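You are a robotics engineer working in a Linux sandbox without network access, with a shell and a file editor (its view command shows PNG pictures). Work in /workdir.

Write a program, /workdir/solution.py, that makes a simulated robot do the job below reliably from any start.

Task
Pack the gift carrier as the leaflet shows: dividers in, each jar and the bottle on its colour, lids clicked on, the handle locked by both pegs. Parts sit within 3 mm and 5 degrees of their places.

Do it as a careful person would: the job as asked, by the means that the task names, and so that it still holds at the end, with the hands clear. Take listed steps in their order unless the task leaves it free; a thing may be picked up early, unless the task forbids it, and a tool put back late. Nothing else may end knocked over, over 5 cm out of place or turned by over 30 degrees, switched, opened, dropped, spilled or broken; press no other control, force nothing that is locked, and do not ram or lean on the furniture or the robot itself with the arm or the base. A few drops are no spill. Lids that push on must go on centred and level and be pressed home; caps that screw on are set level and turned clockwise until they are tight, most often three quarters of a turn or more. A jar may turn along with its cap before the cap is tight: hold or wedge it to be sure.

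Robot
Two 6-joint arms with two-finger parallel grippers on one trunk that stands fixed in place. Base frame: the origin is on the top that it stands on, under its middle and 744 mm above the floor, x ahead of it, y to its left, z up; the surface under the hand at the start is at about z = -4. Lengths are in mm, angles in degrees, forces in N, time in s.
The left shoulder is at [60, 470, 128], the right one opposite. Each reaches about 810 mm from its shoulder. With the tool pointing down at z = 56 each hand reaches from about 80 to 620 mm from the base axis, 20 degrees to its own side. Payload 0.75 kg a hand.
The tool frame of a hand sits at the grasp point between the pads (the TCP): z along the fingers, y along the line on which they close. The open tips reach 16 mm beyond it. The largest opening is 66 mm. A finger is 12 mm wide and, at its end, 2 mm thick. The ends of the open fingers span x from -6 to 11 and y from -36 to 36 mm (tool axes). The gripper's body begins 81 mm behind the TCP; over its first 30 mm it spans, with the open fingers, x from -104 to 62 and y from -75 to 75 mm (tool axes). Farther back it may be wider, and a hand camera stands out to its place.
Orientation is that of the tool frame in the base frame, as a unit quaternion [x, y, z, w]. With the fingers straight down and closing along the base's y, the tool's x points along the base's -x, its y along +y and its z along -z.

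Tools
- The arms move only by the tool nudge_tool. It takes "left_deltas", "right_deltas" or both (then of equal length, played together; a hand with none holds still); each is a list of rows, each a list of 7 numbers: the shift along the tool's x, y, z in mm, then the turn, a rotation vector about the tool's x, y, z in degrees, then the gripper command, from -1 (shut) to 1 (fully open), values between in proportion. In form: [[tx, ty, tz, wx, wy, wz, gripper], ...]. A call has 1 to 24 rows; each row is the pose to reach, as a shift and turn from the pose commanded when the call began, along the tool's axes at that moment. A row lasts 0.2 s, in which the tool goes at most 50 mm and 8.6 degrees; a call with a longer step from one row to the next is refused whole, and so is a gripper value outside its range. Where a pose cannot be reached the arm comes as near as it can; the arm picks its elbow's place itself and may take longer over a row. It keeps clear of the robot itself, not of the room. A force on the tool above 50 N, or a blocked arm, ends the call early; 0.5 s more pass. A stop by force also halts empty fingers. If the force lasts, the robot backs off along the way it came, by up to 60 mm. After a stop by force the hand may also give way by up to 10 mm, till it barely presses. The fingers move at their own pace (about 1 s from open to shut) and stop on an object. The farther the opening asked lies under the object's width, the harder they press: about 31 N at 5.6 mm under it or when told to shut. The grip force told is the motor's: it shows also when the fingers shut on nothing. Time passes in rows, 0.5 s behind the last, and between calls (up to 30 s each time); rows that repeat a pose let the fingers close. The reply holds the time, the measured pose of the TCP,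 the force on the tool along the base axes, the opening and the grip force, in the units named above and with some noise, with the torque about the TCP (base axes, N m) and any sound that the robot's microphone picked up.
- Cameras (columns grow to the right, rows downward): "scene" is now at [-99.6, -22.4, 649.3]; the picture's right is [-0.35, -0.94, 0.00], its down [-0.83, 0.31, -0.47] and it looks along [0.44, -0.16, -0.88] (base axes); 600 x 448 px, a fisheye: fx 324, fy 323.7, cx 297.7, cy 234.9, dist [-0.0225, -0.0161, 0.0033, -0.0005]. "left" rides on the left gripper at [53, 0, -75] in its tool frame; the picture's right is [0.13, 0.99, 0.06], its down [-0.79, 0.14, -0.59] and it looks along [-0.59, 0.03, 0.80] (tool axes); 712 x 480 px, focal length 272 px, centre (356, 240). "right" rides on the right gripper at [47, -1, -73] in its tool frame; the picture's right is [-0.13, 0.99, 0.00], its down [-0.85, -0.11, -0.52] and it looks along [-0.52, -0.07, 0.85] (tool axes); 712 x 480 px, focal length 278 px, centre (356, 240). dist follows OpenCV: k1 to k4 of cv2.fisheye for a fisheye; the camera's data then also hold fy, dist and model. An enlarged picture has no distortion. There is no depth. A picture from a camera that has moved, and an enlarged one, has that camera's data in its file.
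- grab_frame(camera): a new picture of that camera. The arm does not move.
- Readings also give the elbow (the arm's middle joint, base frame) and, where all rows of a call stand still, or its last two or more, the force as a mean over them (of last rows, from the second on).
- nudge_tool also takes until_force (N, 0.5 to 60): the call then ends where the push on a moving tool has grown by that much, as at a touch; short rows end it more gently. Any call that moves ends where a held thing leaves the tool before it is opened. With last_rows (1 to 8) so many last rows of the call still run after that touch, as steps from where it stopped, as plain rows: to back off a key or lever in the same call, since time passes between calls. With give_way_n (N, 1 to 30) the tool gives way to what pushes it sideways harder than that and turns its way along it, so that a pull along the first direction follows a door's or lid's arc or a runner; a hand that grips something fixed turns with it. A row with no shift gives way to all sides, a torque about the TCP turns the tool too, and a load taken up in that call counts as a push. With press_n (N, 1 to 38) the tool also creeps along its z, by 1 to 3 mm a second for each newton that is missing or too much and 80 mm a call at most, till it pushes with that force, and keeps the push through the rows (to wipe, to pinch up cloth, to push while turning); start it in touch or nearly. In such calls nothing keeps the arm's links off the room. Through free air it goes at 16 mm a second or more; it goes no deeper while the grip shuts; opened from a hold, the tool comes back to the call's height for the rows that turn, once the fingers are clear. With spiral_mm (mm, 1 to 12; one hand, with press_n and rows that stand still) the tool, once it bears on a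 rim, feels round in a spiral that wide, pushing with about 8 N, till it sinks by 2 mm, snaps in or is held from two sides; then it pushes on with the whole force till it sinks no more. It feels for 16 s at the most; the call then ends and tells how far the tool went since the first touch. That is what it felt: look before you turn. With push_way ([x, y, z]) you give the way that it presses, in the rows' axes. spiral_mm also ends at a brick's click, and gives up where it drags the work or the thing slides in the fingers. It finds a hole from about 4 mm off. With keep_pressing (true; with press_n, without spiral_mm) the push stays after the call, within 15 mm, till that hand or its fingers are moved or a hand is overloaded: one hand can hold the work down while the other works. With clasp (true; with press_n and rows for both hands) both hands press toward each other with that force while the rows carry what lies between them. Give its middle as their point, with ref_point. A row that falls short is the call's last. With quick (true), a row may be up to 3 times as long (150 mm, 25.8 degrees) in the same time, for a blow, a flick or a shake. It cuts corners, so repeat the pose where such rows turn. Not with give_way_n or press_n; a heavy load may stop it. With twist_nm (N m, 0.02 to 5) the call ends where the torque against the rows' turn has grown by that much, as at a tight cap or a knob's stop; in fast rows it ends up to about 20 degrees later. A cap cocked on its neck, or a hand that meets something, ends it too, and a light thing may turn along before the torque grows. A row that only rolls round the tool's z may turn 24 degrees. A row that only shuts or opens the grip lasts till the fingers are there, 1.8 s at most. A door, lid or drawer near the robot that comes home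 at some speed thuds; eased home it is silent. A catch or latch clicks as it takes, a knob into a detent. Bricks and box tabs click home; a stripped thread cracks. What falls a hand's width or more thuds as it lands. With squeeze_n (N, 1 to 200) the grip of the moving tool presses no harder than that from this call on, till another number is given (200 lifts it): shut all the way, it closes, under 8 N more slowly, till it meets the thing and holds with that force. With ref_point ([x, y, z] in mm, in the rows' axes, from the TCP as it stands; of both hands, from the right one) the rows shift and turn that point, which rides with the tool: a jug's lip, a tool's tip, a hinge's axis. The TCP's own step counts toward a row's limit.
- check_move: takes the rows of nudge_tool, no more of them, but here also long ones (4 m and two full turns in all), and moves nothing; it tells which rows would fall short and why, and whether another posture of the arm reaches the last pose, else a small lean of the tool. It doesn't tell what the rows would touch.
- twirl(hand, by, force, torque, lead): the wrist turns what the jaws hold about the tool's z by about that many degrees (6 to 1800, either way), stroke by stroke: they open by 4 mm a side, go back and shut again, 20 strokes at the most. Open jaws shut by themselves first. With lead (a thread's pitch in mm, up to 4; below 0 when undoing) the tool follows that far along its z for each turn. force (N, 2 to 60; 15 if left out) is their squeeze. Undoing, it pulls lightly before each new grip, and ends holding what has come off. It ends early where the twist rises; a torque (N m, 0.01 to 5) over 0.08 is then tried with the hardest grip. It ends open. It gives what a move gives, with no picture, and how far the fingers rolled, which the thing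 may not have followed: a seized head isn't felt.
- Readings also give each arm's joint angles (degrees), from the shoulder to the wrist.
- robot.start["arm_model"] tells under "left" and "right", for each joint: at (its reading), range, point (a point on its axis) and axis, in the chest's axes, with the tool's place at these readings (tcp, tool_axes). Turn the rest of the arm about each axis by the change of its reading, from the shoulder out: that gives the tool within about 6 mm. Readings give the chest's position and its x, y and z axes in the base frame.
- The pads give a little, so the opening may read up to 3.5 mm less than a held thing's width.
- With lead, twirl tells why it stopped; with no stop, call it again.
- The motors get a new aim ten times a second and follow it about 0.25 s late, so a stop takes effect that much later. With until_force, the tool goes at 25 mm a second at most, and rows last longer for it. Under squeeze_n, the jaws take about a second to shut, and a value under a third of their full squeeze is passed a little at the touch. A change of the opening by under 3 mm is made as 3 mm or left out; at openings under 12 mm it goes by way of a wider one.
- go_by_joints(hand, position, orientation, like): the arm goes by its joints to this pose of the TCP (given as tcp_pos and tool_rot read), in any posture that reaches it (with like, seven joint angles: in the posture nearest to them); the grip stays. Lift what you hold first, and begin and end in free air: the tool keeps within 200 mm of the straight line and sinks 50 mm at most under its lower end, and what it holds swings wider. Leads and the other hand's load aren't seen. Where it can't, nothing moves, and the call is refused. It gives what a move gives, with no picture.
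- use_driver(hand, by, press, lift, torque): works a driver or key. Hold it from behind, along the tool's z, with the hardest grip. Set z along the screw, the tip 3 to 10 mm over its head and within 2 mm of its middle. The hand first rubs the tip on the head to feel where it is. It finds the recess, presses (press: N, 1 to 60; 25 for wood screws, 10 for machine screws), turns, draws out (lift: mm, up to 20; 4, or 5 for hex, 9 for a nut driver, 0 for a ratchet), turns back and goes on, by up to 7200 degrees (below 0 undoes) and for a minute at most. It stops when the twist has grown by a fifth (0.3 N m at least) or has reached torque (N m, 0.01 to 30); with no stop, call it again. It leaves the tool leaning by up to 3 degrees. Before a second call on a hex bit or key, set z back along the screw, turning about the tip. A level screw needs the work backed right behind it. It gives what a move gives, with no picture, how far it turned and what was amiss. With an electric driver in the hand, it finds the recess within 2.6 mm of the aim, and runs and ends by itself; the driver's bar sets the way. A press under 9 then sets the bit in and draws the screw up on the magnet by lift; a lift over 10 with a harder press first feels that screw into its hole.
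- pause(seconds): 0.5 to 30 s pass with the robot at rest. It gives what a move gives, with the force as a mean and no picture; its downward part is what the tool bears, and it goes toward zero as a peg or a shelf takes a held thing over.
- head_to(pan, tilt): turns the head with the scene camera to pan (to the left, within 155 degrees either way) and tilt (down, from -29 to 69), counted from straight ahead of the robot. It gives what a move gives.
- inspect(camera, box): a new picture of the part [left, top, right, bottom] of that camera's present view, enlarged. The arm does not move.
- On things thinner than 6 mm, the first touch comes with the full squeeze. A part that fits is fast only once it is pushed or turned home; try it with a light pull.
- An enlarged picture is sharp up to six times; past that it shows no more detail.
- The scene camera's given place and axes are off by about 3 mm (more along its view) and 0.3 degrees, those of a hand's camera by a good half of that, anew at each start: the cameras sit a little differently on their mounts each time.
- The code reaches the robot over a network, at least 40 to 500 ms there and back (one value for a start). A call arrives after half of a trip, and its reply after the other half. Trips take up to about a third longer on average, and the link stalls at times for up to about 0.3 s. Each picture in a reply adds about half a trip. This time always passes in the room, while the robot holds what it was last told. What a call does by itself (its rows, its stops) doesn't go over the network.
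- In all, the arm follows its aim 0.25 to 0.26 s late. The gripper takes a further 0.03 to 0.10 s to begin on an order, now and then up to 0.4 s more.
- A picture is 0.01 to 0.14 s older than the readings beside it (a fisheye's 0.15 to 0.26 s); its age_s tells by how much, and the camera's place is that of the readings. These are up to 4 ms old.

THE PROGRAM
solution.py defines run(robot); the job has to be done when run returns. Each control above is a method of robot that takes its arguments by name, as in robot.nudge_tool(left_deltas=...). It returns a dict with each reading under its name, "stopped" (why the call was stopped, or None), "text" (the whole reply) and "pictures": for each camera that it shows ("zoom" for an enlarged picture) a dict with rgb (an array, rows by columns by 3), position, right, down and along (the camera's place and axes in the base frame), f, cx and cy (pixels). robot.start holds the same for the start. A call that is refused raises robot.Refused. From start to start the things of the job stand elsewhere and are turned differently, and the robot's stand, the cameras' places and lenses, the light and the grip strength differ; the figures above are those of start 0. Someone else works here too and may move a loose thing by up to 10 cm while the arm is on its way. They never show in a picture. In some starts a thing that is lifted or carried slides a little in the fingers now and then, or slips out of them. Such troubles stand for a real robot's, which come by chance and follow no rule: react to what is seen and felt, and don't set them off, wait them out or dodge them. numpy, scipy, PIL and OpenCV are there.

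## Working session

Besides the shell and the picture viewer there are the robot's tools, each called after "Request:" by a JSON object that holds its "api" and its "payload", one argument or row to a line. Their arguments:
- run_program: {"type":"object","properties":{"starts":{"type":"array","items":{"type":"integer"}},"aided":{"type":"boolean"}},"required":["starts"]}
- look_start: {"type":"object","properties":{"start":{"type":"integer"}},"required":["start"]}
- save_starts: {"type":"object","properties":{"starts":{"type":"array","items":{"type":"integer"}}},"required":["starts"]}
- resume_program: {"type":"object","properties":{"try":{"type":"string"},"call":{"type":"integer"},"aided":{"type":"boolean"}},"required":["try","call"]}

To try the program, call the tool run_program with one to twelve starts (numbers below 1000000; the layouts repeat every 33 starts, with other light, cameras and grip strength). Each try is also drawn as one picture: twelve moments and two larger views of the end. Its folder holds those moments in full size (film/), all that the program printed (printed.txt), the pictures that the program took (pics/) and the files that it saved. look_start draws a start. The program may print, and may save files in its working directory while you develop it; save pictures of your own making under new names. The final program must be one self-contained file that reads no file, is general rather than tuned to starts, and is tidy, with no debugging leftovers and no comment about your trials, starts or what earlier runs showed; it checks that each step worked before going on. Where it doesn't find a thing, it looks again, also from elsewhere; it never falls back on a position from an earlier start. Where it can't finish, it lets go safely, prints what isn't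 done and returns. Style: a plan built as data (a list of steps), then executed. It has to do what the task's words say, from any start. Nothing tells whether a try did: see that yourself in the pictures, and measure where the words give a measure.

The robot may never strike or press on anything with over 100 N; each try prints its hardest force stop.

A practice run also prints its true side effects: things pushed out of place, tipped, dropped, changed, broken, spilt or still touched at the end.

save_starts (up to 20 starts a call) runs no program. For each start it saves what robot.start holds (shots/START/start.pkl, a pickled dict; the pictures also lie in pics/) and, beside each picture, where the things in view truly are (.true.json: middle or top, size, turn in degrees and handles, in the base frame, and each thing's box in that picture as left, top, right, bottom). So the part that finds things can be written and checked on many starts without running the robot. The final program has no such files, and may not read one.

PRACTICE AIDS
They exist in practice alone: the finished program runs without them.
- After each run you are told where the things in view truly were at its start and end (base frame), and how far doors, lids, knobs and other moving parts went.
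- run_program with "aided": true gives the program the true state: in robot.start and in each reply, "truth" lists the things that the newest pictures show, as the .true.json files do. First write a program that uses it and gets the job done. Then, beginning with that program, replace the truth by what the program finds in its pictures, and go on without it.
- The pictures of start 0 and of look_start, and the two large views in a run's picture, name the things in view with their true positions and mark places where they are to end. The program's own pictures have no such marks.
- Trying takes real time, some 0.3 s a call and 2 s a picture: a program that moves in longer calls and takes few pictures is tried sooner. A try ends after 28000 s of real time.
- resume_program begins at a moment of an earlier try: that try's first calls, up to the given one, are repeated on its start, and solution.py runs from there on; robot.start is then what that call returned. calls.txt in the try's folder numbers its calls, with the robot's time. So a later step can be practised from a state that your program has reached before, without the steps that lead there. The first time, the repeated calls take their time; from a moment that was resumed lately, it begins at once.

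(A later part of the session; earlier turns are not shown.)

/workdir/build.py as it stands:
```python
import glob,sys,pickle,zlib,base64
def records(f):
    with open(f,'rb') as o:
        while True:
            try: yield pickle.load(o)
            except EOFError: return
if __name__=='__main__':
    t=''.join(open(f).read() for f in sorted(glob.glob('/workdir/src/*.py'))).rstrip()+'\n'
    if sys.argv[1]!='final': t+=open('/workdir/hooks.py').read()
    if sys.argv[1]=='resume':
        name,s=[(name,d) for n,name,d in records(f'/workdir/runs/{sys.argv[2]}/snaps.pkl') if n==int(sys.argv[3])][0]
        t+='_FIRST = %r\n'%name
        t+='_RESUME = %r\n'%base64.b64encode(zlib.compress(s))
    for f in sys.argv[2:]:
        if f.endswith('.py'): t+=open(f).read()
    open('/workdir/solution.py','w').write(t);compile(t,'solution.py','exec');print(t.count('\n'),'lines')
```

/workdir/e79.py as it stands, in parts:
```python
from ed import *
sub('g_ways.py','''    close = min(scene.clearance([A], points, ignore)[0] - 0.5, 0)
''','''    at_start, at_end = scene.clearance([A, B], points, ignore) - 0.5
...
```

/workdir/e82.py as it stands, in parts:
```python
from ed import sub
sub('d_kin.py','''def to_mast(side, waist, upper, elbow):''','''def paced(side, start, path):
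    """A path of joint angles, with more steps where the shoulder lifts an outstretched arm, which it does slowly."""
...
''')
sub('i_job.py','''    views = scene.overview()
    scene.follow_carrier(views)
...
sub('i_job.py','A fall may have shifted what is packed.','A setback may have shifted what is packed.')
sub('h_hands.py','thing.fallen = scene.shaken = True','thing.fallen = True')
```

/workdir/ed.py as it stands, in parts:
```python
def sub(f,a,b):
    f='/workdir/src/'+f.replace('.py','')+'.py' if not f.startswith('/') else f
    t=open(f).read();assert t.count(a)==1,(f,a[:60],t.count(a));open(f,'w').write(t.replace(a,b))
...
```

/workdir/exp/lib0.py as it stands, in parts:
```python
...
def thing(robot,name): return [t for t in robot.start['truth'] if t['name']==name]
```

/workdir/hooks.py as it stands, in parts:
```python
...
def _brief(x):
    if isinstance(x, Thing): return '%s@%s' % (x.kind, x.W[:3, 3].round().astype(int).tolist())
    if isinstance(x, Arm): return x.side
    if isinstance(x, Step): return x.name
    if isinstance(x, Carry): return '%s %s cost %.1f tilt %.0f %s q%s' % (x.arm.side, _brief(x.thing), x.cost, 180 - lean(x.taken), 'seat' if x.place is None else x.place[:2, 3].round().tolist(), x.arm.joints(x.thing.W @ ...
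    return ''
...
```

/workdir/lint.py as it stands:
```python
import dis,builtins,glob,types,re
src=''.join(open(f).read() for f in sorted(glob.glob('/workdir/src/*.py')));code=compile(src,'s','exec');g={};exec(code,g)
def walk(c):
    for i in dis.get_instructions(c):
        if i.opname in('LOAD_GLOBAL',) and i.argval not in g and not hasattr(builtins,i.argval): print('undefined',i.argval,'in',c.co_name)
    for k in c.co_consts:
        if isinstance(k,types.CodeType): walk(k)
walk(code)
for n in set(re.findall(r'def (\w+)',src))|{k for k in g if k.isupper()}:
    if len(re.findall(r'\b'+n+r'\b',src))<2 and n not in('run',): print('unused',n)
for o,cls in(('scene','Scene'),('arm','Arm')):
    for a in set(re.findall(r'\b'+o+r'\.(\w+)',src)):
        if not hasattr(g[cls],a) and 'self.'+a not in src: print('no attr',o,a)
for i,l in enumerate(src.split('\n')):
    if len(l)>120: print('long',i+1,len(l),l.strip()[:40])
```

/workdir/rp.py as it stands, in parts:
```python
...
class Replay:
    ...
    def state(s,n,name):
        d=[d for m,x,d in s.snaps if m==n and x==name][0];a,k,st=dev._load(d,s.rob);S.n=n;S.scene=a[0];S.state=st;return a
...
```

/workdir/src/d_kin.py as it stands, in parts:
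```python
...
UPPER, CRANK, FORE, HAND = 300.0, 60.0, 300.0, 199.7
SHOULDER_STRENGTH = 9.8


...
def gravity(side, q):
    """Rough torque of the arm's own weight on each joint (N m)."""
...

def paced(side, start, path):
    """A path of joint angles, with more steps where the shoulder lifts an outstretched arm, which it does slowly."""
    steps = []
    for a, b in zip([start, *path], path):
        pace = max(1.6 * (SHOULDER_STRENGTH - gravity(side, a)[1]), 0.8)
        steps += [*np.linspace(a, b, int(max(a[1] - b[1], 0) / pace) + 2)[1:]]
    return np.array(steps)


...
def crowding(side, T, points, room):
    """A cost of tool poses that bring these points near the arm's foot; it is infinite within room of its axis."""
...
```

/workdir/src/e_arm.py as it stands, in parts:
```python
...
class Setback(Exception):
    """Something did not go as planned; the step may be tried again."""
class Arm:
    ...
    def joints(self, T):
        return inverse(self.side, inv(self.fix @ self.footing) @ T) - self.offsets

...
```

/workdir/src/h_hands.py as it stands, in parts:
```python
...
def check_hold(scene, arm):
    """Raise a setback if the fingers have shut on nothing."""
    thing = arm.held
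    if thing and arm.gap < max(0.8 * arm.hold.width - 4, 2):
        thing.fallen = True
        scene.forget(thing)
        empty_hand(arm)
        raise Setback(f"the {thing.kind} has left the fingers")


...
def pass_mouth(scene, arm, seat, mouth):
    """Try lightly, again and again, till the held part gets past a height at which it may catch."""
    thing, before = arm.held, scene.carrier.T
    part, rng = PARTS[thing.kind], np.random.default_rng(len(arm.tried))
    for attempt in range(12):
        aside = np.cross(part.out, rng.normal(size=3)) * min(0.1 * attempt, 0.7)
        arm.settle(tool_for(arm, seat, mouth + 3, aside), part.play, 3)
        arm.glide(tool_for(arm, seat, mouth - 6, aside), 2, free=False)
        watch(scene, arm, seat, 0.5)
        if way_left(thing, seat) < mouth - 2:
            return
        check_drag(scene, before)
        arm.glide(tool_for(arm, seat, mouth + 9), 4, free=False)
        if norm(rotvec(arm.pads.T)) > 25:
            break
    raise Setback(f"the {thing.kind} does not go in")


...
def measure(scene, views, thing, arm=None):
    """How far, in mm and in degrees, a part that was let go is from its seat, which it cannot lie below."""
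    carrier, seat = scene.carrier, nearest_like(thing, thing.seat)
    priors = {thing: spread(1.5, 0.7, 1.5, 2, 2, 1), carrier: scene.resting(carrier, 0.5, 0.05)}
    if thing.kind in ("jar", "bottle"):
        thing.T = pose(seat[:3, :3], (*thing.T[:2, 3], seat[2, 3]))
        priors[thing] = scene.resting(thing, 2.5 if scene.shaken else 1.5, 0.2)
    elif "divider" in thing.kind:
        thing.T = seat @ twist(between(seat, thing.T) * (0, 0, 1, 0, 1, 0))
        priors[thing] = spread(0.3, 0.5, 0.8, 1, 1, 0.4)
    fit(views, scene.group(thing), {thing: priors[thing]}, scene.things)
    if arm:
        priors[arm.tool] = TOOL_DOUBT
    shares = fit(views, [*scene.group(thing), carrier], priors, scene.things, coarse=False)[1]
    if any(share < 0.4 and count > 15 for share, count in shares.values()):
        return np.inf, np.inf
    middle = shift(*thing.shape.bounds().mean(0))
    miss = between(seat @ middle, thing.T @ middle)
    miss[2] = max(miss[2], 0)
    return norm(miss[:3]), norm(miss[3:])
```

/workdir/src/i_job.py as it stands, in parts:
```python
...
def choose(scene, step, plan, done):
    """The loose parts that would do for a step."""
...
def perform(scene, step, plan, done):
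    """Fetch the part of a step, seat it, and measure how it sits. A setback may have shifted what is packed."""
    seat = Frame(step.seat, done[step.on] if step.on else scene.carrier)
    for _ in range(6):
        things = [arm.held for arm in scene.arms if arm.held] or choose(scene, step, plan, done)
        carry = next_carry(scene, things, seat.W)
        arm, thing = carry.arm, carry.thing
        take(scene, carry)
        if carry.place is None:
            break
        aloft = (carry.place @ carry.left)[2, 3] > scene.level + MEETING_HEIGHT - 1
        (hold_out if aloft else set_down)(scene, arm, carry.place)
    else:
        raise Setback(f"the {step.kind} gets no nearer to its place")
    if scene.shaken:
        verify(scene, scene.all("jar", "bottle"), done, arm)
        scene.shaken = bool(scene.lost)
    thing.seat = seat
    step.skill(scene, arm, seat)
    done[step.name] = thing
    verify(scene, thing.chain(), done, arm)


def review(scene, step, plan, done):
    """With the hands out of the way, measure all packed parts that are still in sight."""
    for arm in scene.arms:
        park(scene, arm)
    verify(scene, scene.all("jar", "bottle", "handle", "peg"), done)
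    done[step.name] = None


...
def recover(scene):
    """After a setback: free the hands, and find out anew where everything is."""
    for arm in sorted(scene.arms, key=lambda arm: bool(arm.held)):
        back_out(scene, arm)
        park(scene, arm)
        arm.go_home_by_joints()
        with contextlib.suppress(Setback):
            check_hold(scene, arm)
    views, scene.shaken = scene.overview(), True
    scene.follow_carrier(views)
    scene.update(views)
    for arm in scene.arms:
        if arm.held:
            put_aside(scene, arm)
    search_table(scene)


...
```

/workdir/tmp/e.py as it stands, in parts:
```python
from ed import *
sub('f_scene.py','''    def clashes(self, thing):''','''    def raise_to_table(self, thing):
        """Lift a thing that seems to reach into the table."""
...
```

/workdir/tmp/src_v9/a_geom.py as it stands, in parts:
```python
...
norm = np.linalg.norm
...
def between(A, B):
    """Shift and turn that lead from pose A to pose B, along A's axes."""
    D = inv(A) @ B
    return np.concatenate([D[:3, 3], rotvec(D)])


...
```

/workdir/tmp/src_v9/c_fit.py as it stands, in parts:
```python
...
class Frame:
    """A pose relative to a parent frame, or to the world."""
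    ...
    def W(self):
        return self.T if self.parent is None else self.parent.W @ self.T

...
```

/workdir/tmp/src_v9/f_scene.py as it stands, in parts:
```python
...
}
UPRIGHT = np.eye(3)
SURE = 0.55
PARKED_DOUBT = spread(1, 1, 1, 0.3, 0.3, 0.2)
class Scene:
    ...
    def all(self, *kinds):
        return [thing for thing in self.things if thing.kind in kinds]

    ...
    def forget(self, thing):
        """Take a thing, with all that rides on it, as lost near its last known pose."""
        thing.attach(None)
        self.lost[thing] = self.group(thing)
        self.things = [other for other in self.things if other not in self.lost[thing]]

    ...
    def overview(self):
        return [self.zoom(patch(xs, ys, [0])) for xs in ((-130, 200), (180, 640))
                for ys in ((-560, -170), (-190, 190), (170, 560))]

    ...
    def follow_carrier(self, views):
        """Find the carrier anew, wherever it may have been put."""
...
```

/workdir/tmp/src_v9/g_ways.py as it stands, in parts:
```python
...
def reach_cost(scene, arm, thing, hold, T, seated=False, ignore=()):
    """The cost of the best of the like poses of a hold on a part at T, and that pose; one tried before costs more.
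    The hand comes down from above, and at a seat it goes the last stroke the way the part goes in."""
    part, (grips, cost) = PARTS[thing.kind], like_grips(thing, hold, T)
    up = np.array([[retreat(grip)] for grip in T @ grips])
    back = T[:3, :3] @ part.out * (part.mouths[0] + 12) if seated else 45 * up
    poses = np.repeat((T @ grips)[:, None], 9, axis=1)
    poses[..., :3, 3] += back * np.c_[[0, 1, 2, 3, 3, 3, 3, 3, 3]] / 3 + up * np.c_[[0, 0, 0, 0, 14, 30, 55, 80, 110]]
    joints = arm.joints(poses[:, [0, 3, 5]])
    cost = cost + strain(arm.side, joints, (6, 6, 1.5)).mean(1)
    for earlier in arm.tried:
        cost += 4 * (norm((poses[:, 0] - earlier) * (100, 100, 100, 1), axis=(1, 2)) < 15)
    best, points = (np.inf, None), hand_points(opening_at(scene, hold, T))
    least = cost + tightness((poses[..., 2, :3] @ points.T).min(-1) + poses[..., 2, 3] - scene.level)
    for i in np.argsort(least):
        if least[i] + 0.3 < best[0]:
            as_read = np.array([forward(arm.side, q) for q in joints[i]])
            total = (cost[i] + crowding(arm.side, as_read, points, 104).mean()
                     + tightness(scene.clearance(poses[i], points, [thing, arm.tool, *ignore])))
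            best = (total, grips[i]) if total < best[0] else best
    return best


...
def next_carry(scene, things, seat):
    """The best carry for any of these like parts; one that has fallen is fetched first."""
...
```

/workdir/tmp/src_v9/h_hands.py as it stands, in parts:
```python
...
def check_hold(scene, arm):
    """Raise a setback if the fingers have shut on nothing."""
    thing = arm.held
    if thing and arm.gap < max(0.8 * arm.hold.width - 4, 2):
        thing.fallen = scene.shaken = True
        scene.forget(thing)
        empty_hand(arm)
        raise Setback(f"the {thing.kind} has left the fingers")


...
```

Request:
{"api": "resume_program", "payload": {
  "try": "058_start305",
  "call": 327,
  "aided": true
}}

```text
start 305: the program ran to its end; ended at 552 s after 17 calls; force stops 0; side effects: none; picture: runs/062_start305/film.png
truly, at the start (base frame, mm): gift carrier middle [326.0, 40.0, 20.0], turned -96.0 degrees; long divider middle [365.0, 280.0, 19.0], turned 83.0 degrees; short divider middle [325.0, 285.0, 19.0], turned 83.0 degrees; short divider middle [284.0, 290.0, 19.0], turned 83.0 degrees; star anise jar middle [402.0, -291.0, 30.0], turned -113.0 degrees; cinnamon jar middle [265.0, -323.0, 30.0], turned -89.0 degrees; cardamom jar middle [378.0, -205.0, 30.0], turned -88.0 degrees; clove jar middle [325.0, -141.0, 30.0], turned -160.0 degrees; coriander jar middle [488.0, -257.0, 30.0], turned -90.0 degrees; fish sauce bottle middle [306.0, -237.0, 46.0], turned 7.0 degrees; carrying handle middle [432.0, 155.0, 62.0], turned -83.0 degrees; locking peg middle [135.0, -82.0, 6.0], turned 154.0 degrees; locking peg middle [433.0, -74.0, 6.0], turned -156.0 degrees; jar lid middle [258.0, 384.0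, 6.0], turned -100.0 degrees; jar lid middle [241.0, -155.0, 6.0], turned -75.0 degrees; jar lid middle [104.0, -171.0, 6.0], turned -135.0 degrees
truly, at the end (base frame, mm): gift carrier middle [327.0, 39.0, 20.0], turned -96.0 degrees; long divider middle [327.0, 39.0, 25.0], turned 84.0 degrees; short divider middle [330.0, 69.0, 25.0], turned 174.0 degrees; short divider middle [324.0, 8.0, 25.0], turned 174.0 degrees; star anise jar middle [302.0, 103.0, 40.0], turned -92.0 degrees; cinnamon jar middle [296.0, 42.0, 40.0], turned -95.0 degrees; cardamom jar middle [290.0, -20.0, 40.0], turned -86.0 degrees; clove jar middle [364.0, 97.0, 40.0], turned -128.0 degrees; coriander jar middle [351.0, -25.0, 40.0], turned -80.0 degrees; fish sauce bottle middle [306.0, -237.0, 46.0], turned 7.0 degrees; carrying handle middle [432.0, 155.0, 62.0], turned -83.0 degrees; locking peg middle [135.0, -82.0, 6.0], turned 154.0 degrees; locking peg middle [433.0, -74.0, 6.0], turned -156.0 degrees; jar lid middle [258.0, 384.0, 6.0], turned -100.0 degrees; jar lid middle [241.0, -155.0, 6.0], turned -75.0 degrees; jar lid middle [104.0, -171.0, 6.0], turned -135.0 degrees
calls 17 cpu 1
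```

```bash
cd /workdir && cat > e83.py <<'EOF'
from ed import sub
sub('i_job.py','''    views, scene.shaken = scene.overview(), True
    scene.follow_carrier(views)
''','''    views, before = scene.overview(), scene.carrier.T
    scene.follow_carrier(views)
    scene.shaken |= norm(between(before, scene.carrier.T)) > 3
''')
sub('i_job.py','    if scene.shaken:\n','    if scene.shaken and "handle" not in done:\n')
sub('h_hands.py','''        thing.fallen = True
        scene.forget(thing)''','''        thing.fallen = scene.shaken = True
        scene.forget(thing)''')
sub('h_hands.py','''    raise Setback(f"the {thing.kind} does not go in")''','''    scene.shaken = True
    raise Setback(f"the {thing.kind} does not go in")''')
sub('g_ways.py','''    The hand comes down from above, and at a seat it goes the last stroke the way the part goes in."""
''','''    The hand comes down from above, and at a seat it goes the last stroke the way the part goes in.
    Jars and the bottle are heavy to lift with an outstretched arm."""
''')
sub('g_ways.py','''            total = (cost[i] + crowding(''','''            heavy = thing.kind in GLASSES and not seated and spare_torque(arm.side, joints[i, 0]) < 0.8
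            total = (cost[i] + 18 * heavy + crowding(''')
sub('d_kin.py','''def paced(side''','''def spare_torque(side, q):
    """What the shoulder has left for lifting, beyond the arm's own weight (N m)."""
    return 9.8 - gravity(side, q)[1]


def paced(side''')
sub('d_kin.py','1.6 * (SHOULDER_STRENGTH - gravity(side, a)[1])','1.6 * spare_torque(side, a)')
sub('d_kin.py','SHOULDER_STRENGTH = 9.8\n','')
sub('f_scene.py','UPRIGHT = np.eye(3)\n','GLASSES = ("jar", "bottle")\nUPRIGHT = np.eye(3)\n')
sub('h_hands.py','thing.kind in ("jar", "bottle")','thing.kind in GLASSES')
sub('i_job.py','thing.kind in ("jar", "bottle")','thing.kind in GLASSES')
sub('i_job.py','scene.all("jar", "bottle"),','scene.all(*GLASSES),')
sub('i_job.py','scene.all("jar", "bottle", "handle"','scene.all(*GLASSES, "handle"')
EOF
python3 e83.py && python3 build.py dev && cat > t96.py <<'EOF'
from rp import *
import time
for run,n in (('058_start305',327),('041_start67',219),('041_start67',287),('050_start100',273),('050_start107',310),('031_start34',345),('036_start37',345)):
    try:
        R=Replay(run); m=max(m for m,x,d in R.snaps if x=='perform' and m<n)
        scene,step,plan,done=R.state(m,'perform'); t=time.time()
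        c=next_carry(scene,choose(scene,step,plan,done),Frame(step.seat,scene.carrier).W)
        print(run,step.name,dev._brief(c),'spare %.1f'%spare_torque(c.arm.side,c.arm.joints(c.thing.W@c.taken)),'%.1fs'%(time.time()-t))
    except Exception as e: print(run,repr(e))
EOF
./py t96.py; python3 build.py resume 058_start305 328
```

```text
2590 lines
058_start305 jar 5 left jar@[327, -136, -2] cost 8.4 tilt 40 seat q[-68, 43, 66, 13, 33, -28] spare 0.9 0.8s
041_start67 jar 3 right jar@[450, -120, -8] cost 7.8 tilt 33 seat q[39, 22, 103, 19, 27, -31] spare 3.0 0.7s
041_start67 jar 5 left jar@[375, -83, -8] cost 5.7 tilt 28 seat q[-62, 44, 61, 4, 47, -13] spare 0.8 0.7s
050_start100 jar 5 left jar@[374, -84, -8] cost 5.7 tilt 28 seat q[-62, 44, 61, 4, 48, -13] spare 0.8 0.7s
050_start107 jar 5 right jar@[326, -136, -1] cost 8.4 tilt 33 seat q[64, 12, 117, -46, 42, 92] spare 4.3 0.8s
031_start34 jar 4 right jar@[387, -250, 14] cost 9.3 tilt 40 seat q[62, 33, 99, -47, 82, 154] spare 3.0 0.9s
036_start37 jar 5 right jar@[426, -56, -4] cost 6.2 tilt 24 seat q[48, 29, 86, -1, 44, -4] spare 2.2 1.0s
2592 lines
```

Request:
{"api": "resume_program", "payload": {
  "try": "058_start305",
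  "call": 328,
  "aided": true
}}

```text
start 305: the program ran to its end; ended at 1343 s after 530 calls; force stops 0; side effects: none; picture: runs/063_start305/film.png
truly, at the start (base frame, mm): gift carrier middle [326.0, 40.0, 20.0], turned -96.0 degrees; long divider middle [365.0, 280.0, 19.0], turned 83.0 degrees; short divider middle [325.0, 285.0, 19.0], turned 83.0 degrees; short divider middle [284.0, 290.0, 19.0], turned 83.0 degrees; star anise jar middle [402.0, -291.0, 30.0], turned -113.0 degrees; cinnamon jar middle [265.0, -323.0, 30.0], turned -89.0 degrees; cardamom jar middle [378.0, -205.0, 30.0], turned -88.0 degrees; clove jar middle [325.0, -141.0, 30.0], turned -160.0 degrees; coriander jar middle [488.0, -257.0, 30.0], turned -90.0 degrees; fish sauce bottle middle [306.0, -237.0, 46.0], turned 7.0 degrees; carrying handle middle [432.0, 155.0, 62.0], turned -83.0 degrees; locking peg middle [135.0, -82.0, 6.0], turned 154.0 degrees; locking peg middle [433.0, -74.0, 6.0], turned -156.0 degrees; jar lid middle [258.0, 384.0, 6.0], turned -100.0 degrees; jar lid middle [241.0, -155.0, 6.0], turned -75.0 degrees; jar lid middle [104.0, -171.0, 6.0], turned -135.0 degrees
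truly, at the end (base frame, mm): gift carrier middle [338.0, 159.0, 20.0], turned -78.0 degrees; long divider middle [339.0, 160.0, 25.0], turned 102.0 degrees; short divider middle [332.0, 190.0, 25.0], turned -168.0 degrees; short divider middle [345.0, 130.0, 25.0], turned -168.0 degrees; star anise jar middle [296.0, 212.0, 40.0], turned -74.0 degrees; cinnamon jar middle [308.0, 152.0, 40.0], turned -77.0 degrees; cardamom jar middle [322.0, 92.0, 40.0], turned -47.0 degrees; clove jar middle [355.0, 226.0, 40.0], turned -81.0 degrees; coriander jar middle [381.0, 106.0, 40.0], turned -66.0 degrees; fish sauce bottle middle [369.0, 166.0, 56.0], turned 160.0 degrees; carrying handle middle [339.0, 159.0, 71.0], turned -78.0 degrees; locking peg middle [312.0, 278.0, 26.0], turned 102.0 degrees; locking peg middle [365.0, 41.0, 26.0], turned -78.0 degrees; jar lid middle [322.0, 92.0, 68.0], turned -132.0 degrees; jar lid middle [381.0, 106.0, 68.0], turned 44.0 degrees; jar lid middle [296.0, 212.0, 68.0], turned -92.0 degrees
jar 5: jar 1 is 7.2 mm and 0.0 degrees off its place
jar 1: jar 4 is 7.1 mm and 0.0 degrees off its place
handle: the left arm was stopped: stopped in row 5 (left hand): the held thing left the tool; the commanded pose is now the measured one
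calls 530 cpu 41
```

```bash
cd /workdir && python3 build.py final && ./py lint.py; cp solution.py tmp/final_v4.py; rm -rf tmp/src_v10; cp -r src tmp/src_v10; awk 'length>120' solution.py | wc -l; df -h /workdir | tail -1
```

```text
2462 lines
0
/dev/vda        252G   25G   57G  30% /
```

Request:
{"api": "run_program", "payload": {
  "starts": [312,313,314,315,316,317,318,319,320,321,322,323],
  "aided": false
}}

```text
start 312: the program ran to its end; ended at 1127 s after 614 calls; force stops 0; side effects: none; picture: runs/064_start312/film.png
truly, at the start (base frame, mm): gift carrier middle [282.0, 18.0, 19.0], turned -97.0 degrees; long divider middle [369.0, 253.0, 18.0], turned 93.0 degrees; short divider middle [329.0, 251.0, 18.0], turned 93.0 degrees; short divider middle [289.0, 250.0, 18.0], turned 93.0 degrees; star anise jar middle [384.0, -254.0, 28.0], turned -102.0 degrees; cinnamon jar middle [384.0, -89.0, 28.0], turned -125.0 degrees; clove jar middle [250.0, -443.0, 28.0], turned -88.0 degrees; cardamom jar middle [522.0, -352.0, 28.0], turned -89.0 degrees; coriander jar middle [496.0, -295.0, 28.0], turned 149.0 degrees; fish sauce bottle middle [352.0, -171.0, 44.0], turned 85.0 degrees; carrying handle middle [458.0, 212.0, 60.0], turned -98.0 degrees; locking peg middle [106.0, 251.0, 5.0], turned -178.0 degrees; locking peg middle [319.0, 365.0, 5.0], turned 134.0 degrees; jar lid middle [115.0, -95.0, 5.0], turned -105.0 degrees; jar lid middle [129.0, -216.0, 5.0], turned -115.0 degrees; jar lid middle [211.0, -288.0, 5.0], turned -164.0 degrees
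truly, at the end (base frame, mm): gift carrier middle [282.0, 18.0, 19.0], turned -97.0 degrees; long divider middle [282.0, 18.0, 24.0], turned 84.0 degrees; short divider middle [279.0, -12.0, 24.0], turned 174.0 degrees; short divider middle [286.0, 48.0, 24.0], turned 173.0 degrees; star anise jar middle [259.0, 80.0, 38.0], turned -86.0 degrees; cinnamon jar middle [253.0, 22.0, 38.0], turned -123.0 degrees; clove jar middle [245.0, -39.0, 38.0], turned -64.0 degrees; cardamom jar middle [319.0, 74.0, 38.0], turned -17.0 degrees; coriander jar middle [305.0, -45.0, 38.0], turned -142.0 degrees; fish sauce bottle middle [312.0, 16.0, 54.0], turned 78.0 degrees; carrying handle middle [282.0, 18.0, 68.0], turned -96.0 degrees; locking peg middle [268.0, -100.0, 25.0], turned -97.0 degrees; locking peg middle [295.0, 135.0, 25.0], turned 83.0 degrees; jar lid middle [259.0, 80.0, 66.0], turned -79.0 degrees; jar lid middle [245.0, -39.0, 66.0], turned -151.0 degrees; jar lid middle [253.0, 22.0, 66.0], turned -168.0 degrees
The carrier is packed and its handle is locked.

start 313: the program ran to its end; ended at 1007 s after 640 calls; force stops 0; side effects: none; picture: runs/064_start313/film.png
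truly, at the start (base frame, mm): gift carrier middle [285.0, 85.0, 14.0], turned -93.0 degrees; long divider middle [350.0, 310.0, 13.0], turned 97.0 degrees; short divider middle [310.0, 305.0, 13.0], turned 97.0 degrees; short divider middle [270.0, 300.0, 13.0], turned 97.0 degrees; star anise jar middle [199.0, -348.0, 23.0], turned -114.0 degrees; cinnamon jar middle [315.0, -103.0, 23.0], turned -126.0 degrees; cardamom jar middle [337.0, -337.0, 23.0], turned -149.0 degrees; clove jar middle [264.0, -212.0, 23.0], turned 115.0 degrees; coriander jar middle [364.0, -222.0, 23.0], turned 13.0 degrees; fish sauce bottle middle [432.0, -124.0, 39.0], turned -156.0 degrees; carrying handle middle [416.0, 249.0, 55.0], turned -91.0 degrees; locking peg middle [406.0, 95.0, 0.0], turned 58.0 degrees; locking peg middle [381.0, 461.0, 0.0], turned -165.0 degrees; jar lid middle [118.0, 3.0, 0.0], turned -25.0 degrees; jar lid middle [101.0, -130.0, 0.0], turned -43.0 degrees; jar lid middle [65.0, -231.0, 0.0], turned -101.0 degrees
truly, at the end (base frame, mm): gift carrier middle [286.0, 84.0, 14.0], turned -93.0 degrees; long divider middle [286.0, 84.0, 19.0], turned 87.0 degrees; short divider middle [288.0, 114.0, 19.0], turned 177.0 degrees; short divider middle [284.0, 54.0, 19.0], turned 177.0 degrees; star anise jar middle [259.0, 145.0, 33.0], turned 121.0 degrees; cinnamon jar middle [255.0, 87.0, 33.0], turned -106.0 degrees; cardamom jar middle [251.0, 26.0, 33.0], turned -133.0 degrees; clove jar middle [319.0, 142.0, 33.0], turned 112.0 degrees; coriander jar middle [312.0, 22.0, 33.0], turned 17.0 degrees; fish sauce bottle middle [316.0, 83.0, 49.0], turned -114.0 degrees; carrying handle middle [286.0, 84.0, 63.0], turned -93.0 degrees; locking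 peg middle [279.0, -34.0, 20.0], turned -93.0 degrees; locking peg middle [292.0, 203.0, 20.0], turned 87.0 degrees; jar lid middle [251.0, 26.0, 61.0], turned 18.0 degrees; jar lid middle [255.0, 87.0, 61.0], turned -1.0 degrees; jar lid middle [319.0, 142.0, 61.0], turned -30.0 degrees
jar 2: the jar is not where it was seen
The carrier is packed and its handle is locked.

start 314: the program ran to its end; ended at 977 s after 692 calls; force stops 0; side effects: none; picture: runs/064_start314/film.png
truly, at the start (base frame, mm): gift carrier middle [256.0, -20.0, 14.0], turned -87.0 degrees; long divider middle [222.0, 212.0, 13.0], turned 72.0 degrees; short divider middle [182.0, 225.0, 13.0], turned 72.0 degrees; short divider middle [141.0, 238.0, 13.0], turned 72.0 degrees; star anise jar middle [451.0, -394.0, 23.0], turned -56.0 degrees; cinnamon jar middle [255.0, -360.0, 23.0], turned -102.0 degrees; clove jar middle [281.0, -263.0, 23.0], turned -80.0 degrees; cardamom jar middle [313.0, -173.0, 23.0], turned 54.0 degrees; coriander jar middle [413.0, -146.0, 23.0], turned -46.0 degrees; fish sauce bottle middle [432.0, -257.0, 41.0], turned 165.0 degrees; carrying handle middle [400.0, 191.0, 58.0], turned -109.0 degrees; locking peg middle [120.0, 351.0, -1.0], turned -67.0 degrees; locking peg middle [297.0, 369.0, -1.0], turned 116.0 degrees; jar lid middle [108.0, -2.0, -1.0], turned 96.0 degrees; jar lid middle [208.0, -245.0, -1.0], turned 81.0 degrees; jar lid middle [78.0, -335.0, -1.0], turned -39.0 degrees
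truly, at the end (base frame, mm): gift carrier middle [256.0, -18.0, 14.0], turned -88.0 degrees; long divider middle [256.0, -18.0, 19.0], turned 92.0 degrees; short divider middle [258.0, -50.0, 19.0], turned -178.0 degrees; short divider middle [255.0, 14.0, 19.0], turned -178.0 degrees; star anise jar middle [221.0, 45.0, 34.0], turned -28.0 degrees; cinnamon jar middle [224.0, -19.0, 34.0], turned -77.0 degrees; clove jar middle [227.0, -84.0, 34.0], turned -166.0 degrees; cardamom jar middle [286.0, 48.0, 34.0], turned 17.0 degrees; coriander jar middle [290.0, -80.0, 34.0], turned -44.0 degrees; fish sauce bottle middle [288.0, -17.0, 51.0], turned -170.0 degrees; carrying handle middle [256.0, -17.0, 66.0], turned -88.0 degrees; locking peg middle [251.0, 108.0, 20.0], turned 92.0 degrees; locking peg middle [261.0, -144.0, 20.0], turned -88.0 degrees; jar lid middle [221.0, 45.0, 64.0], turned 128.0 degrees; jar lid middle [227.0, -84.0, 64.0], turned 83.0 degrees; jar lid middle [286.0, 48.0, 64.0], turned 52.0 degrees
jar 1: the jar is not to be seen in the fingers
jar 1: the jar is not where it was seen
The carrier is packed and its handle is locked.

start 315: the program ran to its end; ended at 996 s after 597 calls; force stops 0; side effects: none; picture: runs/064_start315/film.png
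truly, at the start (base frame, mm): gift carrier middle [263.0, -65.0, 20.0], turned -97.0 degrees; long divider middle [322.0, 154.0, 19.0], turned 104.0 degrees; short divider middle [283.0, 144.0, 19.0], turned 104.0 degrees; short divider middle [244.0, 135.0, 19.0], turned 104.0 degrees; star anise jar middle [291.0, -220.0, 29.0], turned -77.0 degrees; cinnamon jar middle [281.0, -306.0, 29.0], turned -126.0 degrees; clove jar middle [418.0, -252.0, 29.0], turned 97.0 degrees; cardamom jar middle [391.0, -439.0, 29.0], turned -32.0 degrees; coriander jar middle [375.0, -349.0, 29.0], turned -69.0 degrees; fish sauce bottle middle [329.0, -458.0, 45.0], turned 116.0 degrees; carrying handle middle [439.0, 105.0, 61.0], turned -106.0 degrees; locking peg middle [283.0, 279.0, 6.0], turned 77.0 degrees; locking peg middle [108.0, -120.0, 6.0], turned -79.0 degrees; jar lid middle [394.0, 318.0, 6.0], turned 118.0 degrees; jar lid middle [98.0, -238.0, 6.0], turned 169.0 degrees; jar lid middle [183.0, -399.0, 6.0], turned -58.0 degrees
truly, at the end (base frame, mm): gift carrier middle [263.0, -66.0, 20.0], turned -97.0 degrees; long divider middle [263.0, -66.0, 25.0], turned 83.0 degrees; short divider middle [266.0, -37.0, 25.0], turned 173.0 degrees; short divider middle [260.0, -96.0, 25.0], turned -7.0 degrees; star anise jar middle [240.0, -2.0, 39.0], turned -32.0 degrees; cinnamon jar middle [233.0, -63.0, 39.0], turned -132.0 degrees; clove jar middle [227.0, -123.0, 39.0], turned 97.0 degrees; cardamom jar middle [301.0, -9.0, 39.0], turned 5.0 degrees; coriander jar middle [286.0, -131.0, 39.0], turned -62.0 degrees; fish sauce bottle middle [294.0, -69.0, 55.0], turned 147.0 degrees; carrying handle middle [263.0, -67.0, 70.0], turned -97.0 degrees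; locking peg middle [277.0, 53.0, 26.0], turned 83.0 degrees; locking peg middle [249.0, -185.0, 26.0], turned -97.0 degrees; jar lid middle [240.0, -2.0, 67.0], turned 77.0 degrees; jar lid middle [233.0, -63.0, 67.0], turned 139.0 degrees; jar lid middle [301.0, -9.0, 67.0], turned 77.0 degrees
The carrier is packed and its handle is locked.

start 316: the program ran to its end; ended at 974 s after 665 calls; force stops 0; side effects: none; picture: runs/064_start316/film.png
truly, at the start (base frame, mm): gift carrier middle [205.0, -24.0, 17.0], turned 83.0 degrees; long divider middle [199.0, 261.0, 16.0], turned 142.0 degrees; short divider middle [173.0, 228.0, 16.0], turned 142.0 degrees; short divider middle [146.0, 195.0, 16.0], turned 142.0 degrees; star anise jar middle [408.0, -164.0, 26.0], turned -75.0 degrees; cinnamon jar middle [271.0, -177.0, 26.0], turned -88.0 degrees; clove jar middle [289.0, -275.0, 26.0], turned 110.0 degrees; cardamom jar middle [404.0, -320.0, 26.0], turned -77.0 degrees; coriander jar middle [245.0, -390.0, 26.0], turned -69.0 degrees; fish sauce bottle middle [341.0, -156.0, 43.0], turned -38.0 degrees; carrying handle middle [323.0, 203.0, 60.0], turned -82.0 degrees; locking peg middle [46.0, 314.0, 2.0], turned 22.0 degrees; locking peg middle [110.0, -309.0, 2.0], turned -177.0 degrees; jar lid middle [72.0, -204.0, 2.0], turned -75.0 degrees; jar lid middle [148.0, -254.0, 2.0], turned -112.0 degrees; jar lid middle [365.0, 378.0, 2.0], turned 17.0 degrees
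truly, at the end (base frame, mm): gift carrier middle [205.0, -24.0, 17.0], turned 83.0 degrees; long divider middle [205.0, -24.0, 22.0], turned 83.0 degrees; short divider middle [201.0, -56.0, 22.0], turned 173.0 degrees; short divider middle [209.0, 7.0, 22.0], turned 173.0 degrees; star anise jar middle [229.0, -93.0, 37.0], turned 6.0 degrees; cinnamon jar middle [236.0, -29.0, 37.0], turned -108.0 degrees; clove jar middle [244.0, 35.0, 37.0], turned 118.0 degrees; cardamom jar middle [166.0, -85.0, 37.0], turned -53.0 degrees; coriander jar middle [181.0, 43.0, 37.0], turned -46.0 degrees; fish sauce bottle middle [173.0, -22.0, 54.0], turned -38.0 degrees; carrying handle middle [205.0, -25.0, 69.0], turned -97.0 degrees; locking peg middle [219.0, 100.0, 23.0], turned 83.0 degrees; locking peg middle [190.0, -149.0, 23.0], turned -97.0 degrees; jar lid middle [229.0, -93.0, 67.0], turned -114.0 degrees; jar lid middle [236.0, -29.0, 67.0], turned -133.0 degrees; jar lid middle [244.0, 35.0, 67.0], turned -64.0 degrees
The carrier is packed and its handle is locked.

start 317: the program ran to its end; ended at 879 s after 670 calls; force stops 0; side effects: none; picture: runs/064_start317/film.png
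truly, at the start (base frame, mm): gift carrier middle [255.0, 62.0, 17.0], turned -84.0 degrees; long divider middle [318.0, 293.0, 15.0], turned 91.0 degrees; short divider middle [276.0, 292.0, 15.0], turned 92.0 degrees; short divider middle [235.0, 291.0, 15.0], turned 92.0 degrees; star anise jar middle [314.0, -91.0, 26.0], turned -74.0 degrees; cinnamon jar middle [296.0, -179.0, 26.0], turned -90.0 degrees; clove jar middle [509.0, -267.0, 26.0], turned -95.0 degrees; cardamom jar middle [289.0, -285.0, 26.0], turned -157.0 degrees; coriander jar middle [376.0, -226.0, 26.0], turned -44.0 degrees; fish sauce bottle middle [389.0, -7.0, 43.0], turned -131.0 degrees; carrying handle middle [377.0, 192.0, 60.0], turned -86.0 degrees; locking peg middle [162.0, 271.0, 2.0], turned 149.0 degrees; locking peg middle [225.0, -103.0, 2.0], turned -74.0 degrees; jar lid middle [321.0, 489.0, 2.0], turned -173.0 degrees; jar lid middle [109.0, -124.0, 2.0], turned -125.0 degrees; jar lid middle [206.0, -258.0, 2.0], turned 139.0 degrees
truly, at the end (base frame, mm): gift carrier middle [255.0, 61.0, 17.0], turned -84.0 degrees; long divider middle [255.0, 61.0, 22.0], turned 96.0 degrees; short divider middle [252.0, 91.0, 22.0], turned -174.0 degrees; short divider middle [258.0, 29.0, 22.0], turned -174.0 degrees; star anise jar middle [216.0, 118.0, 36.0], turned -46.0 degrees; cinnamon jar middle [224.0, 57.0, 36.0], turned -91.0 degrees; clove jar middle [231.0, -5.0, 36.0], turned -66.0 degrees; cardamom jar middle [279.0, 127.0, 36.0], turned -166.0 degrees; coriander jar middle [293.0, 1.0, 36.0], turned -30.0 degrees; fish sauce bottle middle [286.0, 65.0, 53.0], turned -140.0 degrees; carrying handle middle [255.0, 61.0, 68.0], turned -84.0 degrees; locking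 peg middle [242.0, 184.0, 22.0], turned 96.0 degrees; locking peg middle [269.0, -63.0, 22.0], turned -84.0 degrees; jar lid middle [224.0, 57.0, 66.0], turned 150.0 degrees; jar lid middle [231.0, -5.0, 66.0], turned -151.0 degrees; jar lid middle [293.0, 1.0, 66.0], turned 130.0 degrees
The carrier is packed and its handle is locked.

start 318: the program ran to its end; ended at 818 s after 657 calls; force stops 0; side effects: none; picture: runs/064_start318/film.png
truly, at the start (base frame, mm): gift carrier middle [307.0, -43.0, 15.0], turned -100.0 degrees; long divider middle [370.0, 201.0, 14.0], turned 92.0 degrees; short divider middle [328.0, 200.0, 14.0], turned -88.0 degrees; short divider middle [286.0, 198.0, 14.0], turned 92.0 degrees; star anise jar middle [428.0, -228.0, 24.0], turned 25.0 degrees; cinnamon jar middle [320.0, -395.0, 24.0], turned 48.0 degrees; cardamom jar middle [409.0, -408.0, 24.0], turned -58.0 degrees; clove jar middle [262.0, -300.0, 24.0], turned -32.0 degrees; coriander jar middle [398.0, -347.0, 24.0], turned -115.0 degrees; fish sauce bottle middle [331.0, -219.0, 41.0], turned 97.0 degrees; carrying handle middle [449.0, 137.0, 58.0], turned -82.0 degrees; locking peg middle [178.0, -247.0, 0.0], turned -42.0 degrees; locking peg middle [399.0, 336.0, 0.0], turned 110.0 degrees; jar lid middle [121.0, -163.0, 0.0], turned 156.0 degrees; jar lid middle [149.0, -347.0, 0.0], turned -3.0 degrees; jar lid middle [146.0, 299.0, 0.0], turned -153.0 degrees
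truly, at the end (base frame, mm): gift carrier middle [308.0, -46.0, 15.0], turned -100.0 degrees; long divider middle [309.0, -46.0, 20.0], turned -100.0 degrees; short divider middle [314.0, -15.0, 20.0], turned -10.0 degrees; short divider middle [303.0, -77.0, 20.0], turned 170.0 degrees; star anise jar middle [288.0, 21.0, 35.0], turned 23.0 degrees; cinnamon jar middle [276.0, -41.0, 35.0], turned 68.0 degrees; cardamom jar middle [266.0, -103.0, 35.0], turned 15.0 degrees; clove jar middle [351.0, 11.0, 35.0], turned -34.0 degrees; coriander jar middle [329.0, -112.0, 35.0], turned -95.0 degrees; fish sauce bottle middle [339.0, -50.0, 51.0], turned 87.0 degrees; carrying handle middle [308.0, -46.0, 66.0], turned -100.0 degrees; locking peg middle [287.0, -168.0, 20.0], turned -100.0 degrees; locking peg middle [329.0, 77.0, 20.0], turned 80.0 degrees; jar lid middle [266.0, -103.0, 64.0], turned 131.0 degrees; jar lid middle [329.0, -112.0, 64.0], turned -107.0 degrees; jar lid middle [351.0, 11.0, 64.0], turned -43.0 degrees
jar 5: the jar is not where it was seen
The carrier is packed and its handle is locked.

start 319: the program ran to its end; ended at 349 s after 230 calls; force stops 0; side effects: none; picture: runs/064_start319/film.png
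truly, at the start (base frame, mm): gift carrier middle [290.0, 36.0, 19.0], turned -97.0 degrees; long divider middle [275.0, 307.0, 18.0], turned 83.0 degrees; short divider middle [234.0, 311.0, 18.0], turned 83.0 degrees; short divider middle [193.0, 316.0, 18.0], turned 83.0 degrees; star anise jar middle [440.0, -126.0, 28.0], turned -113.0 degrees; cinnamon jar middle [293.0, -193.0, 28.0], turned 108.0 degrees; cardamom jar middle [351.0, -125.0, 28.0], turned 167.0 degrees; clove jar middle [378.0, -238.0, 28.0], turned -65.0 degrees; coriander jar middle [345.0, -355.0, 28.0], turned -38.0 degrees; fish sauce bottle middle [406.0, -336.0, 45.0], turned -94.0 degrees; carrying handle middle [435.0, 236.0, 61.0], turned -81.0 degrees; locking peg middle [257.0, -365.0, 4.0], turned 171.0 degrees; locking peg middle [389.0, 458.0, 4.0], turned 139.0 degrees; jar lid middle [105.0, -11.0, 4.0], turned -72.0 degrees; jar lid middle [125.0, -178.0, 4.0], turned 155.0 degrees; jar lid middle [316.0, 441.0, 4.0], turned 120.0 degrees
truly, at the end (base frame, mm): gift carrier middle [290.0, 36.0, 19.0], turned -97.0 degrees; long divider middle [291.0, 35.0, 24.0], turned 83.0 degrees; short divider middle [233.0, 312.0, 18.0], turned 83.0 degrees; short divider middle [192.0, 317.0, 18.0], turned 83.0 degrees; star anise jar middle [440.0, -126.0, 28.0], turned -113.0 degrees; cinnamon jar middle [293.0, -193.0, 28.0], turned 108.0 degrees; cardamom jar middle [351.0, -125.0, 28.0], turned 167.0 degrees; clove jar middle [378.0, -238.0, 28.0], turned -65.0 degrees; coriander jar middle [345.0, -355.0, 28.0], turned -38.0 degrees; fish sauce bottle middle [406.0, -336.0, 45.0], turned -94.0 degrees; carrying handle middle [435.0, 236.0, 61.0], turned -81.0 degrees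; locking peg middle [257.0, -365.0, 4.0], turned 171.0 degrees; locking peg middle [389.0, 458.0, 4.0], turned 139.0 degrees; jar lid middle [105.0, -11.0, 4.0], turned -72.0 degrees; jar lid middle [125.0, -178.0, 4.0], turned 155.0 degrees; jar lid middle [316.0, 441.0, 4.0], turned 120.0 degrees
short divider 1: the short divider is not where it was seen
short divider 1: the short divider is not where it was seen
short divider 1: the fingers did not shut on the short divider
short divider 1: the fingers did not shut on the short divider
short divider 1: the short divider is not where it was seen
short divider 1: the short divider is not where it was seen
short divider 1: the short divider is not where it was seen
short divider 1: the fingers did not shut on the short divider
Not done: short divider 1, short divider 2, jar 1, jar 2, jar 3, jar 4, jar 5, bottle, lid 1, lid 2, lid 3, lid 4, lid 5, check of the cells, handle, peg 1, peg 2, last check

start 320: the program ran to its end; ended at 974 s after 661 calls; force stops 0; side effects: none; picture: runs/064_start320/film.png
truly, at the start (base frame, mm): gift carrier middle [283.0, 40.0, 13.0], turned -93.0 degrees; long divider middle [349.0, 275.0, 12.0], turned -65.0 degrees; short divider middle [313.0, 258.0, 12.0], turned 116.0 degrees; short divider middle [278.0, 241.0, 12.0], turned 116.0 degrees; star anise jar middle [493.0, -294.0, 22.0], turned -120.0 degrees; cinnamon jar middle [374.0, -216.0, 22.0], turned -100.0 degrees; cardamom jar middle [431.0, -291.0, 22.0], turned -138.0 degrees; clove jar middle [426.0, -161.0, 22.0], turned -142.0 degrees; coriander jar middle [250.0, -283.0, 22.0], turned -127.0 degrees; fish sauce bottle middle [330.0, -155.0, 38.0], turned -100.0 degrees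; carrying handle middle [447.0, 208.0, 53.0], turned -88.0 degrees; locking peg middle [119.0, -355.0, -1.0], turned -68.0 degrees; locking peg middle [279.0, 388.0, -1.0], turned 72.0 degrees; jar lid middle [213.0, -134.0, -1.0], turned -79.0 degrees; jar lid middle [162.0, -163.0, -1.0], turned -76.0 degrees; jar lid middle [117.0, 321.0, -1.0], turned 102.0 degrees
truly, at the end (base frame, mm): gift carrier middle [283.0, 41.0, 13.0], turned -93.0 degrees; long divider middle [283.0, 40.0, 18.0], turned -93.0 degrees; short divider middle [284.0, 70.0, 18.0], turned 177.0 degrees; short divider middle [281.0, 11.0, 18.0], turned 177.0 degrees; star anise jar middle [257.0, 101.0, 32.0], turned -70.0 degrees; cinnamon jar middle [253.0, 43.0, 32.0], turned -95.0 degrees; cardamom jar middle [250.0, -16.0, 32.0], turned -117.0 degrees; clove jar middle [316.0, 99.0, 32.0], turned -123.0 degrees; coriander jar middle [309.0, -20.0, 32.0], turned -128.0 degrees; fish sauce bottle middle [312.0, 39.0, 47.0], turned -103.0 degrees; carrying handle middle [283.0, 41.0, 61.0], turned -93.0 degrees; locking peg middle [289.0, 157.0, 18.0], turned 87.0 degrees; locking peg middle [277.0, -76.0, 18.0], turned -93.0 degrees; jar lid middle [250.0, -16.0, 59.0], turned -78.0 degrees; jar lid middle [253.0, 43.0, 59.0], turned -107.0 degrees; jar lid middle [316.0, 99.0, 59.0], turned -43.0 degrees
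The carrier is packed and its handle is locked.

start 321: the program ran to its end; ended at 925 s after 621 calls; force stops 0; side effects: none; picture: runs/064_start321/film.png
truly, at the start (base frame, mm): gift carrier middle [246.0, 54.0, 18.0], turned -99.0 degrees; long divider middle [309.0, 319.0, 17.0], turned 111.0 degrees; short divider middle [270.0, 303.0, 17.0], turned 111.0 degrees; short divider middle [232.0, 288.0, 17.0], turned 111.0 degrees; star anise jar middle [399.0, -322.0, 27.0], turned -80.0 degrees; cinnamon jar middle [309.0, -281.0, 27.0], turned 170.0 degrees; clove jar middle [347.0, -107.0, 27.0], turned 59.0 degrees; cardamom jar middle [278.0, -120.0, 27.0], turned -107.0 degrees; coriander jar middle [215.0, -210.0, 27.0], turned 19.0 degrees; fish sauce bottle middle [356.0, -216.0, 44.0], turned -104.0 degrees; carrying handle middle [415.0, 201.0, 61.0], turned -111.0 degrees; locking peg middle [110.0, -275.0, 3.0], turned 11.0 degrees; jar lid middle [151.0, -116.0, 3.0], turned -77.0 degrees; jar lid middle [465.0, 449.0, 3.0], turned 91.0 degrees; jar lid middle [222.0, -350.0, 3.0], turned 125.0 degrees; jar lid middle [417.0, -20.0, 3.0], turned 83.0 degrees
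truly, at the end (base frame, mm): gift carrier middle [246.0, 54.0, 18.0], turned -99.0 degrees; long divider middle [246.0, 53.0, 23.0], turned 81.0 degrees; short divider middle [240.0, 23.0, 23.0], turned 171.0 degrees; short divider middle [251.0, 84.0, 23.0], turned -9.0 degrees; star anise jar middle [224.0, 121.0, 38.0], turned -44.0 degrees; cinnamon jar middle [215.0, 60.0, 38.0], turned 160.0 degrees; clove jar middle [205.0, -2.0, 38.0], turned 51.0 degrees; cardamom jar middle [287.0, 111.0, 38.0], turned -93.0 degrees; coriander jar middle [267.0, -13.0, 38.0], turned 2.0 degrees; fish sauce bottle middle [276.0, 49.0, 54.0], turned -110.0 degrees; carrying handle middle [246.0, 54.0, 69.0], turned -99.0 degrees; locking peg middle [265.0, 176.0, 24.0], turned 81.0 degrees; locking peg middle [227.0, -69.0, 24.0], turned -99.0 degrees; jar lid middle [215.0, 60.0, 67.0], turned -112.0 degrees; jar lid middle [205.0, -2.0, 67.0], turned 32.0 degrees; jar lid middle [267.0, -13.0, 67.0], turned 130.0 degrees
The carrier is packed and its handle is locked.

start 322: the program ran to its end; ended at 957 s after 659 calls; force stops 0; side effects: none; picture: runs/064_start322/film.png
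truly, at the start (base frame, mm): gift carrier middle [173.0, 80.0, 13.0], turned -82.0 degrees; long divider middle [233.0, 296.0, 12.0], turned 79.0 degrees; short divider middle [196.0, 303.0, 12.0], turned 79.0 degrees; short divider middle [135.0, 311.0, 9.0], turned 80.0 degrees; star anise jar middle [255.0, -173.0, 22.0], turned -63.0 degrees; cinnamon jar middle [205.0, -370.0, 22.0], turned -77.0 degrees; clove jar middle [255.0, -112.0, 22.0], turned -104.0 degrees; cardamom jar middle [240.0, -306.0, 22.0], turned -112.0 degrees; coriander jar middle [327.0, -251.0, 22.0], turned -75.0 degrees; fish sauce bottle middle [395.0, -182.0, 37.0], turned -121.0 degrees; carrying handle middle [306.0, 194.0, 52.0], turned -94.0 degrees; locking peg middle [-42.0, 332.0, 0.0], turned 75.0 degrees; locking peg middle [344.0, 409.0, 0.0], turned 89.0 degrees; jar lid middle [72.0, -101.0, 0.0], turned -44.0 degrees; jar lid middle [62.0, -257.0, 0.0], turned -127.0 degrees; jar lid middle [16.0, -303.0, 0.0], turned 0.0 degrees
truly, at the end (base frame, mm): gift carrier middle [173.0, 77.0, 13.0], turned -83.0 degrees; long divider middle [174.0, 77.0, 18.0], turned -83.0 degrees; short divider middle [178.0, 49.0, 18.0], turned -173.0 degrees; short divider middle [170.0, 105.0, 18.0], turned 7.0 degrees; star anise jar middle [137.0, 130.0, 31.0], turned -48.0 degrees; cinnamon jar middle [145.0, 73.0, 31.0], turned 178.0 degrees; clove jar middle [153.0, 17.0, 31.0], turned -119.0 degrees; cardamom jar middle [195.0, 138.0, 31.0], turned -60.0 degrees; coriander jar middle [209.0, 26.0, 31.0], turned -68.0 degrees; fish sauce bottle middle [201.0, 81.0, 46.0], turned -121.0 degrees; carrying handle middle [174.0, 77.0, 60.0], turned -83.0 degrees; locking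 peg middle [159.0, 188.0, 19.0], turned 97.0 degrees; locking peg middle [188.0, -33.0, 19.0], turned -83.0 degrees; jar lid middle [153.0, 17.0, 58.0], turned -82.0 degrees; jar lid middle [209.0, 26.0, 58.0], turned -167.0 degrees; jar lid middle [195.0, 138.0, 58.0], turned -158.0 degrees
The carrier is packed and its handle is locked.

start 323: the program ran to its end; ended at 890 s after 619 calls; force stops 0; side effects: none; picture: runs/064_start323/film.png
truly, at the start (base frame, mm): gift carrier middle [285.0, 15.0, 24.0], turned -96.0 degrees; long divider middle [300.0, 261.0, 23.0], turned 81.0 degrees; short divider middle [257.0, 268.0, 23.0], turned 81.0 degrees; short divider middle [214.0, 274.0, 23.0], turned 81.0 degrees; star anise jar middle [476.0, -294.0, 34.0], turned -96.0 degrees; cinnamon jar middle [201.0, -183.0, 34.0], turned -77.0 degrees; clove jar middle [360.0, -330.0, 34.0], turned 49.0 degrees; cardamom jar middle [241.0, -369.0, 34.0], turned 66.0 degrees; coriander jar middle [300.0, -196.0, 34.0], turned 142.0 degrees; fish sauce bottle middle [405.0, -169.0, 51.0], turned -134.0 degrees; carrying handle middle [398.0, 212.0, 68.0], turned -88.0 degrees; locking peg middle [280.0, -286.0, 9.0], turned 26.0 degrees; locking peg middle [315.0, 425.0, 9.0], turned -127.0 degrees; jar lid middle [124.0, -168.0, 8.0], turned -119.0 degrees; jar lid middle [224.0, 435.0, 8.0], turned -112.0 degrees; jar lid middle [198.0, -271.0, 8.0], turned -127.0 degrees
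truly, at the end (base frame, mm): gift carrier middle [286.0, 17.0, 24.0], turned -96.0 degrees; long divider middle [286.0, 16.0, 29.0], turned 84.0 degrees; short divider middle [283.0, -16.0, 29.0], turned 174.0 degrees; short divider middle [289.0, 48.0, 29.0], turned 174.0 degrees; star anise jar middle [260.0, 85.0, 44.0], turned -64.0 degrees; cinnamon jar middle [253.0, 20.0, 44.0], turned -105.0 degrees; clove jar middle [247.0, -44.0, 44.0], turned 58.0 degrees; cardamom jar middle [325.0, 78.0, 44.0], turned -122.0 degrees; coriander jar middle [311.0, -51.0, 44.0], turned 128.0 degrees; fish sauce bottle middle [318.0, 13.0, 62.0], turned -132.0 degrees; carrying handle middle [286.0, 16.0, 77.0], turned -96.0 degrees; locking peg middle [273.0, -111.0, 30.0], turned -96.0 degrees; locking peg middle [298.0, 144.0, 30.0], turned 84.0 degrees; jar lid middle [253.0, 20.0, 75.0], turned -154.0 degrees; jar lid middle [325.0, 78.0, 75.0], turned -91.0 degrees; jar lid middle [247.0, -44.0, 75.0], turned -135.0 degrees
The carrier is packed and its handle is locked.
```

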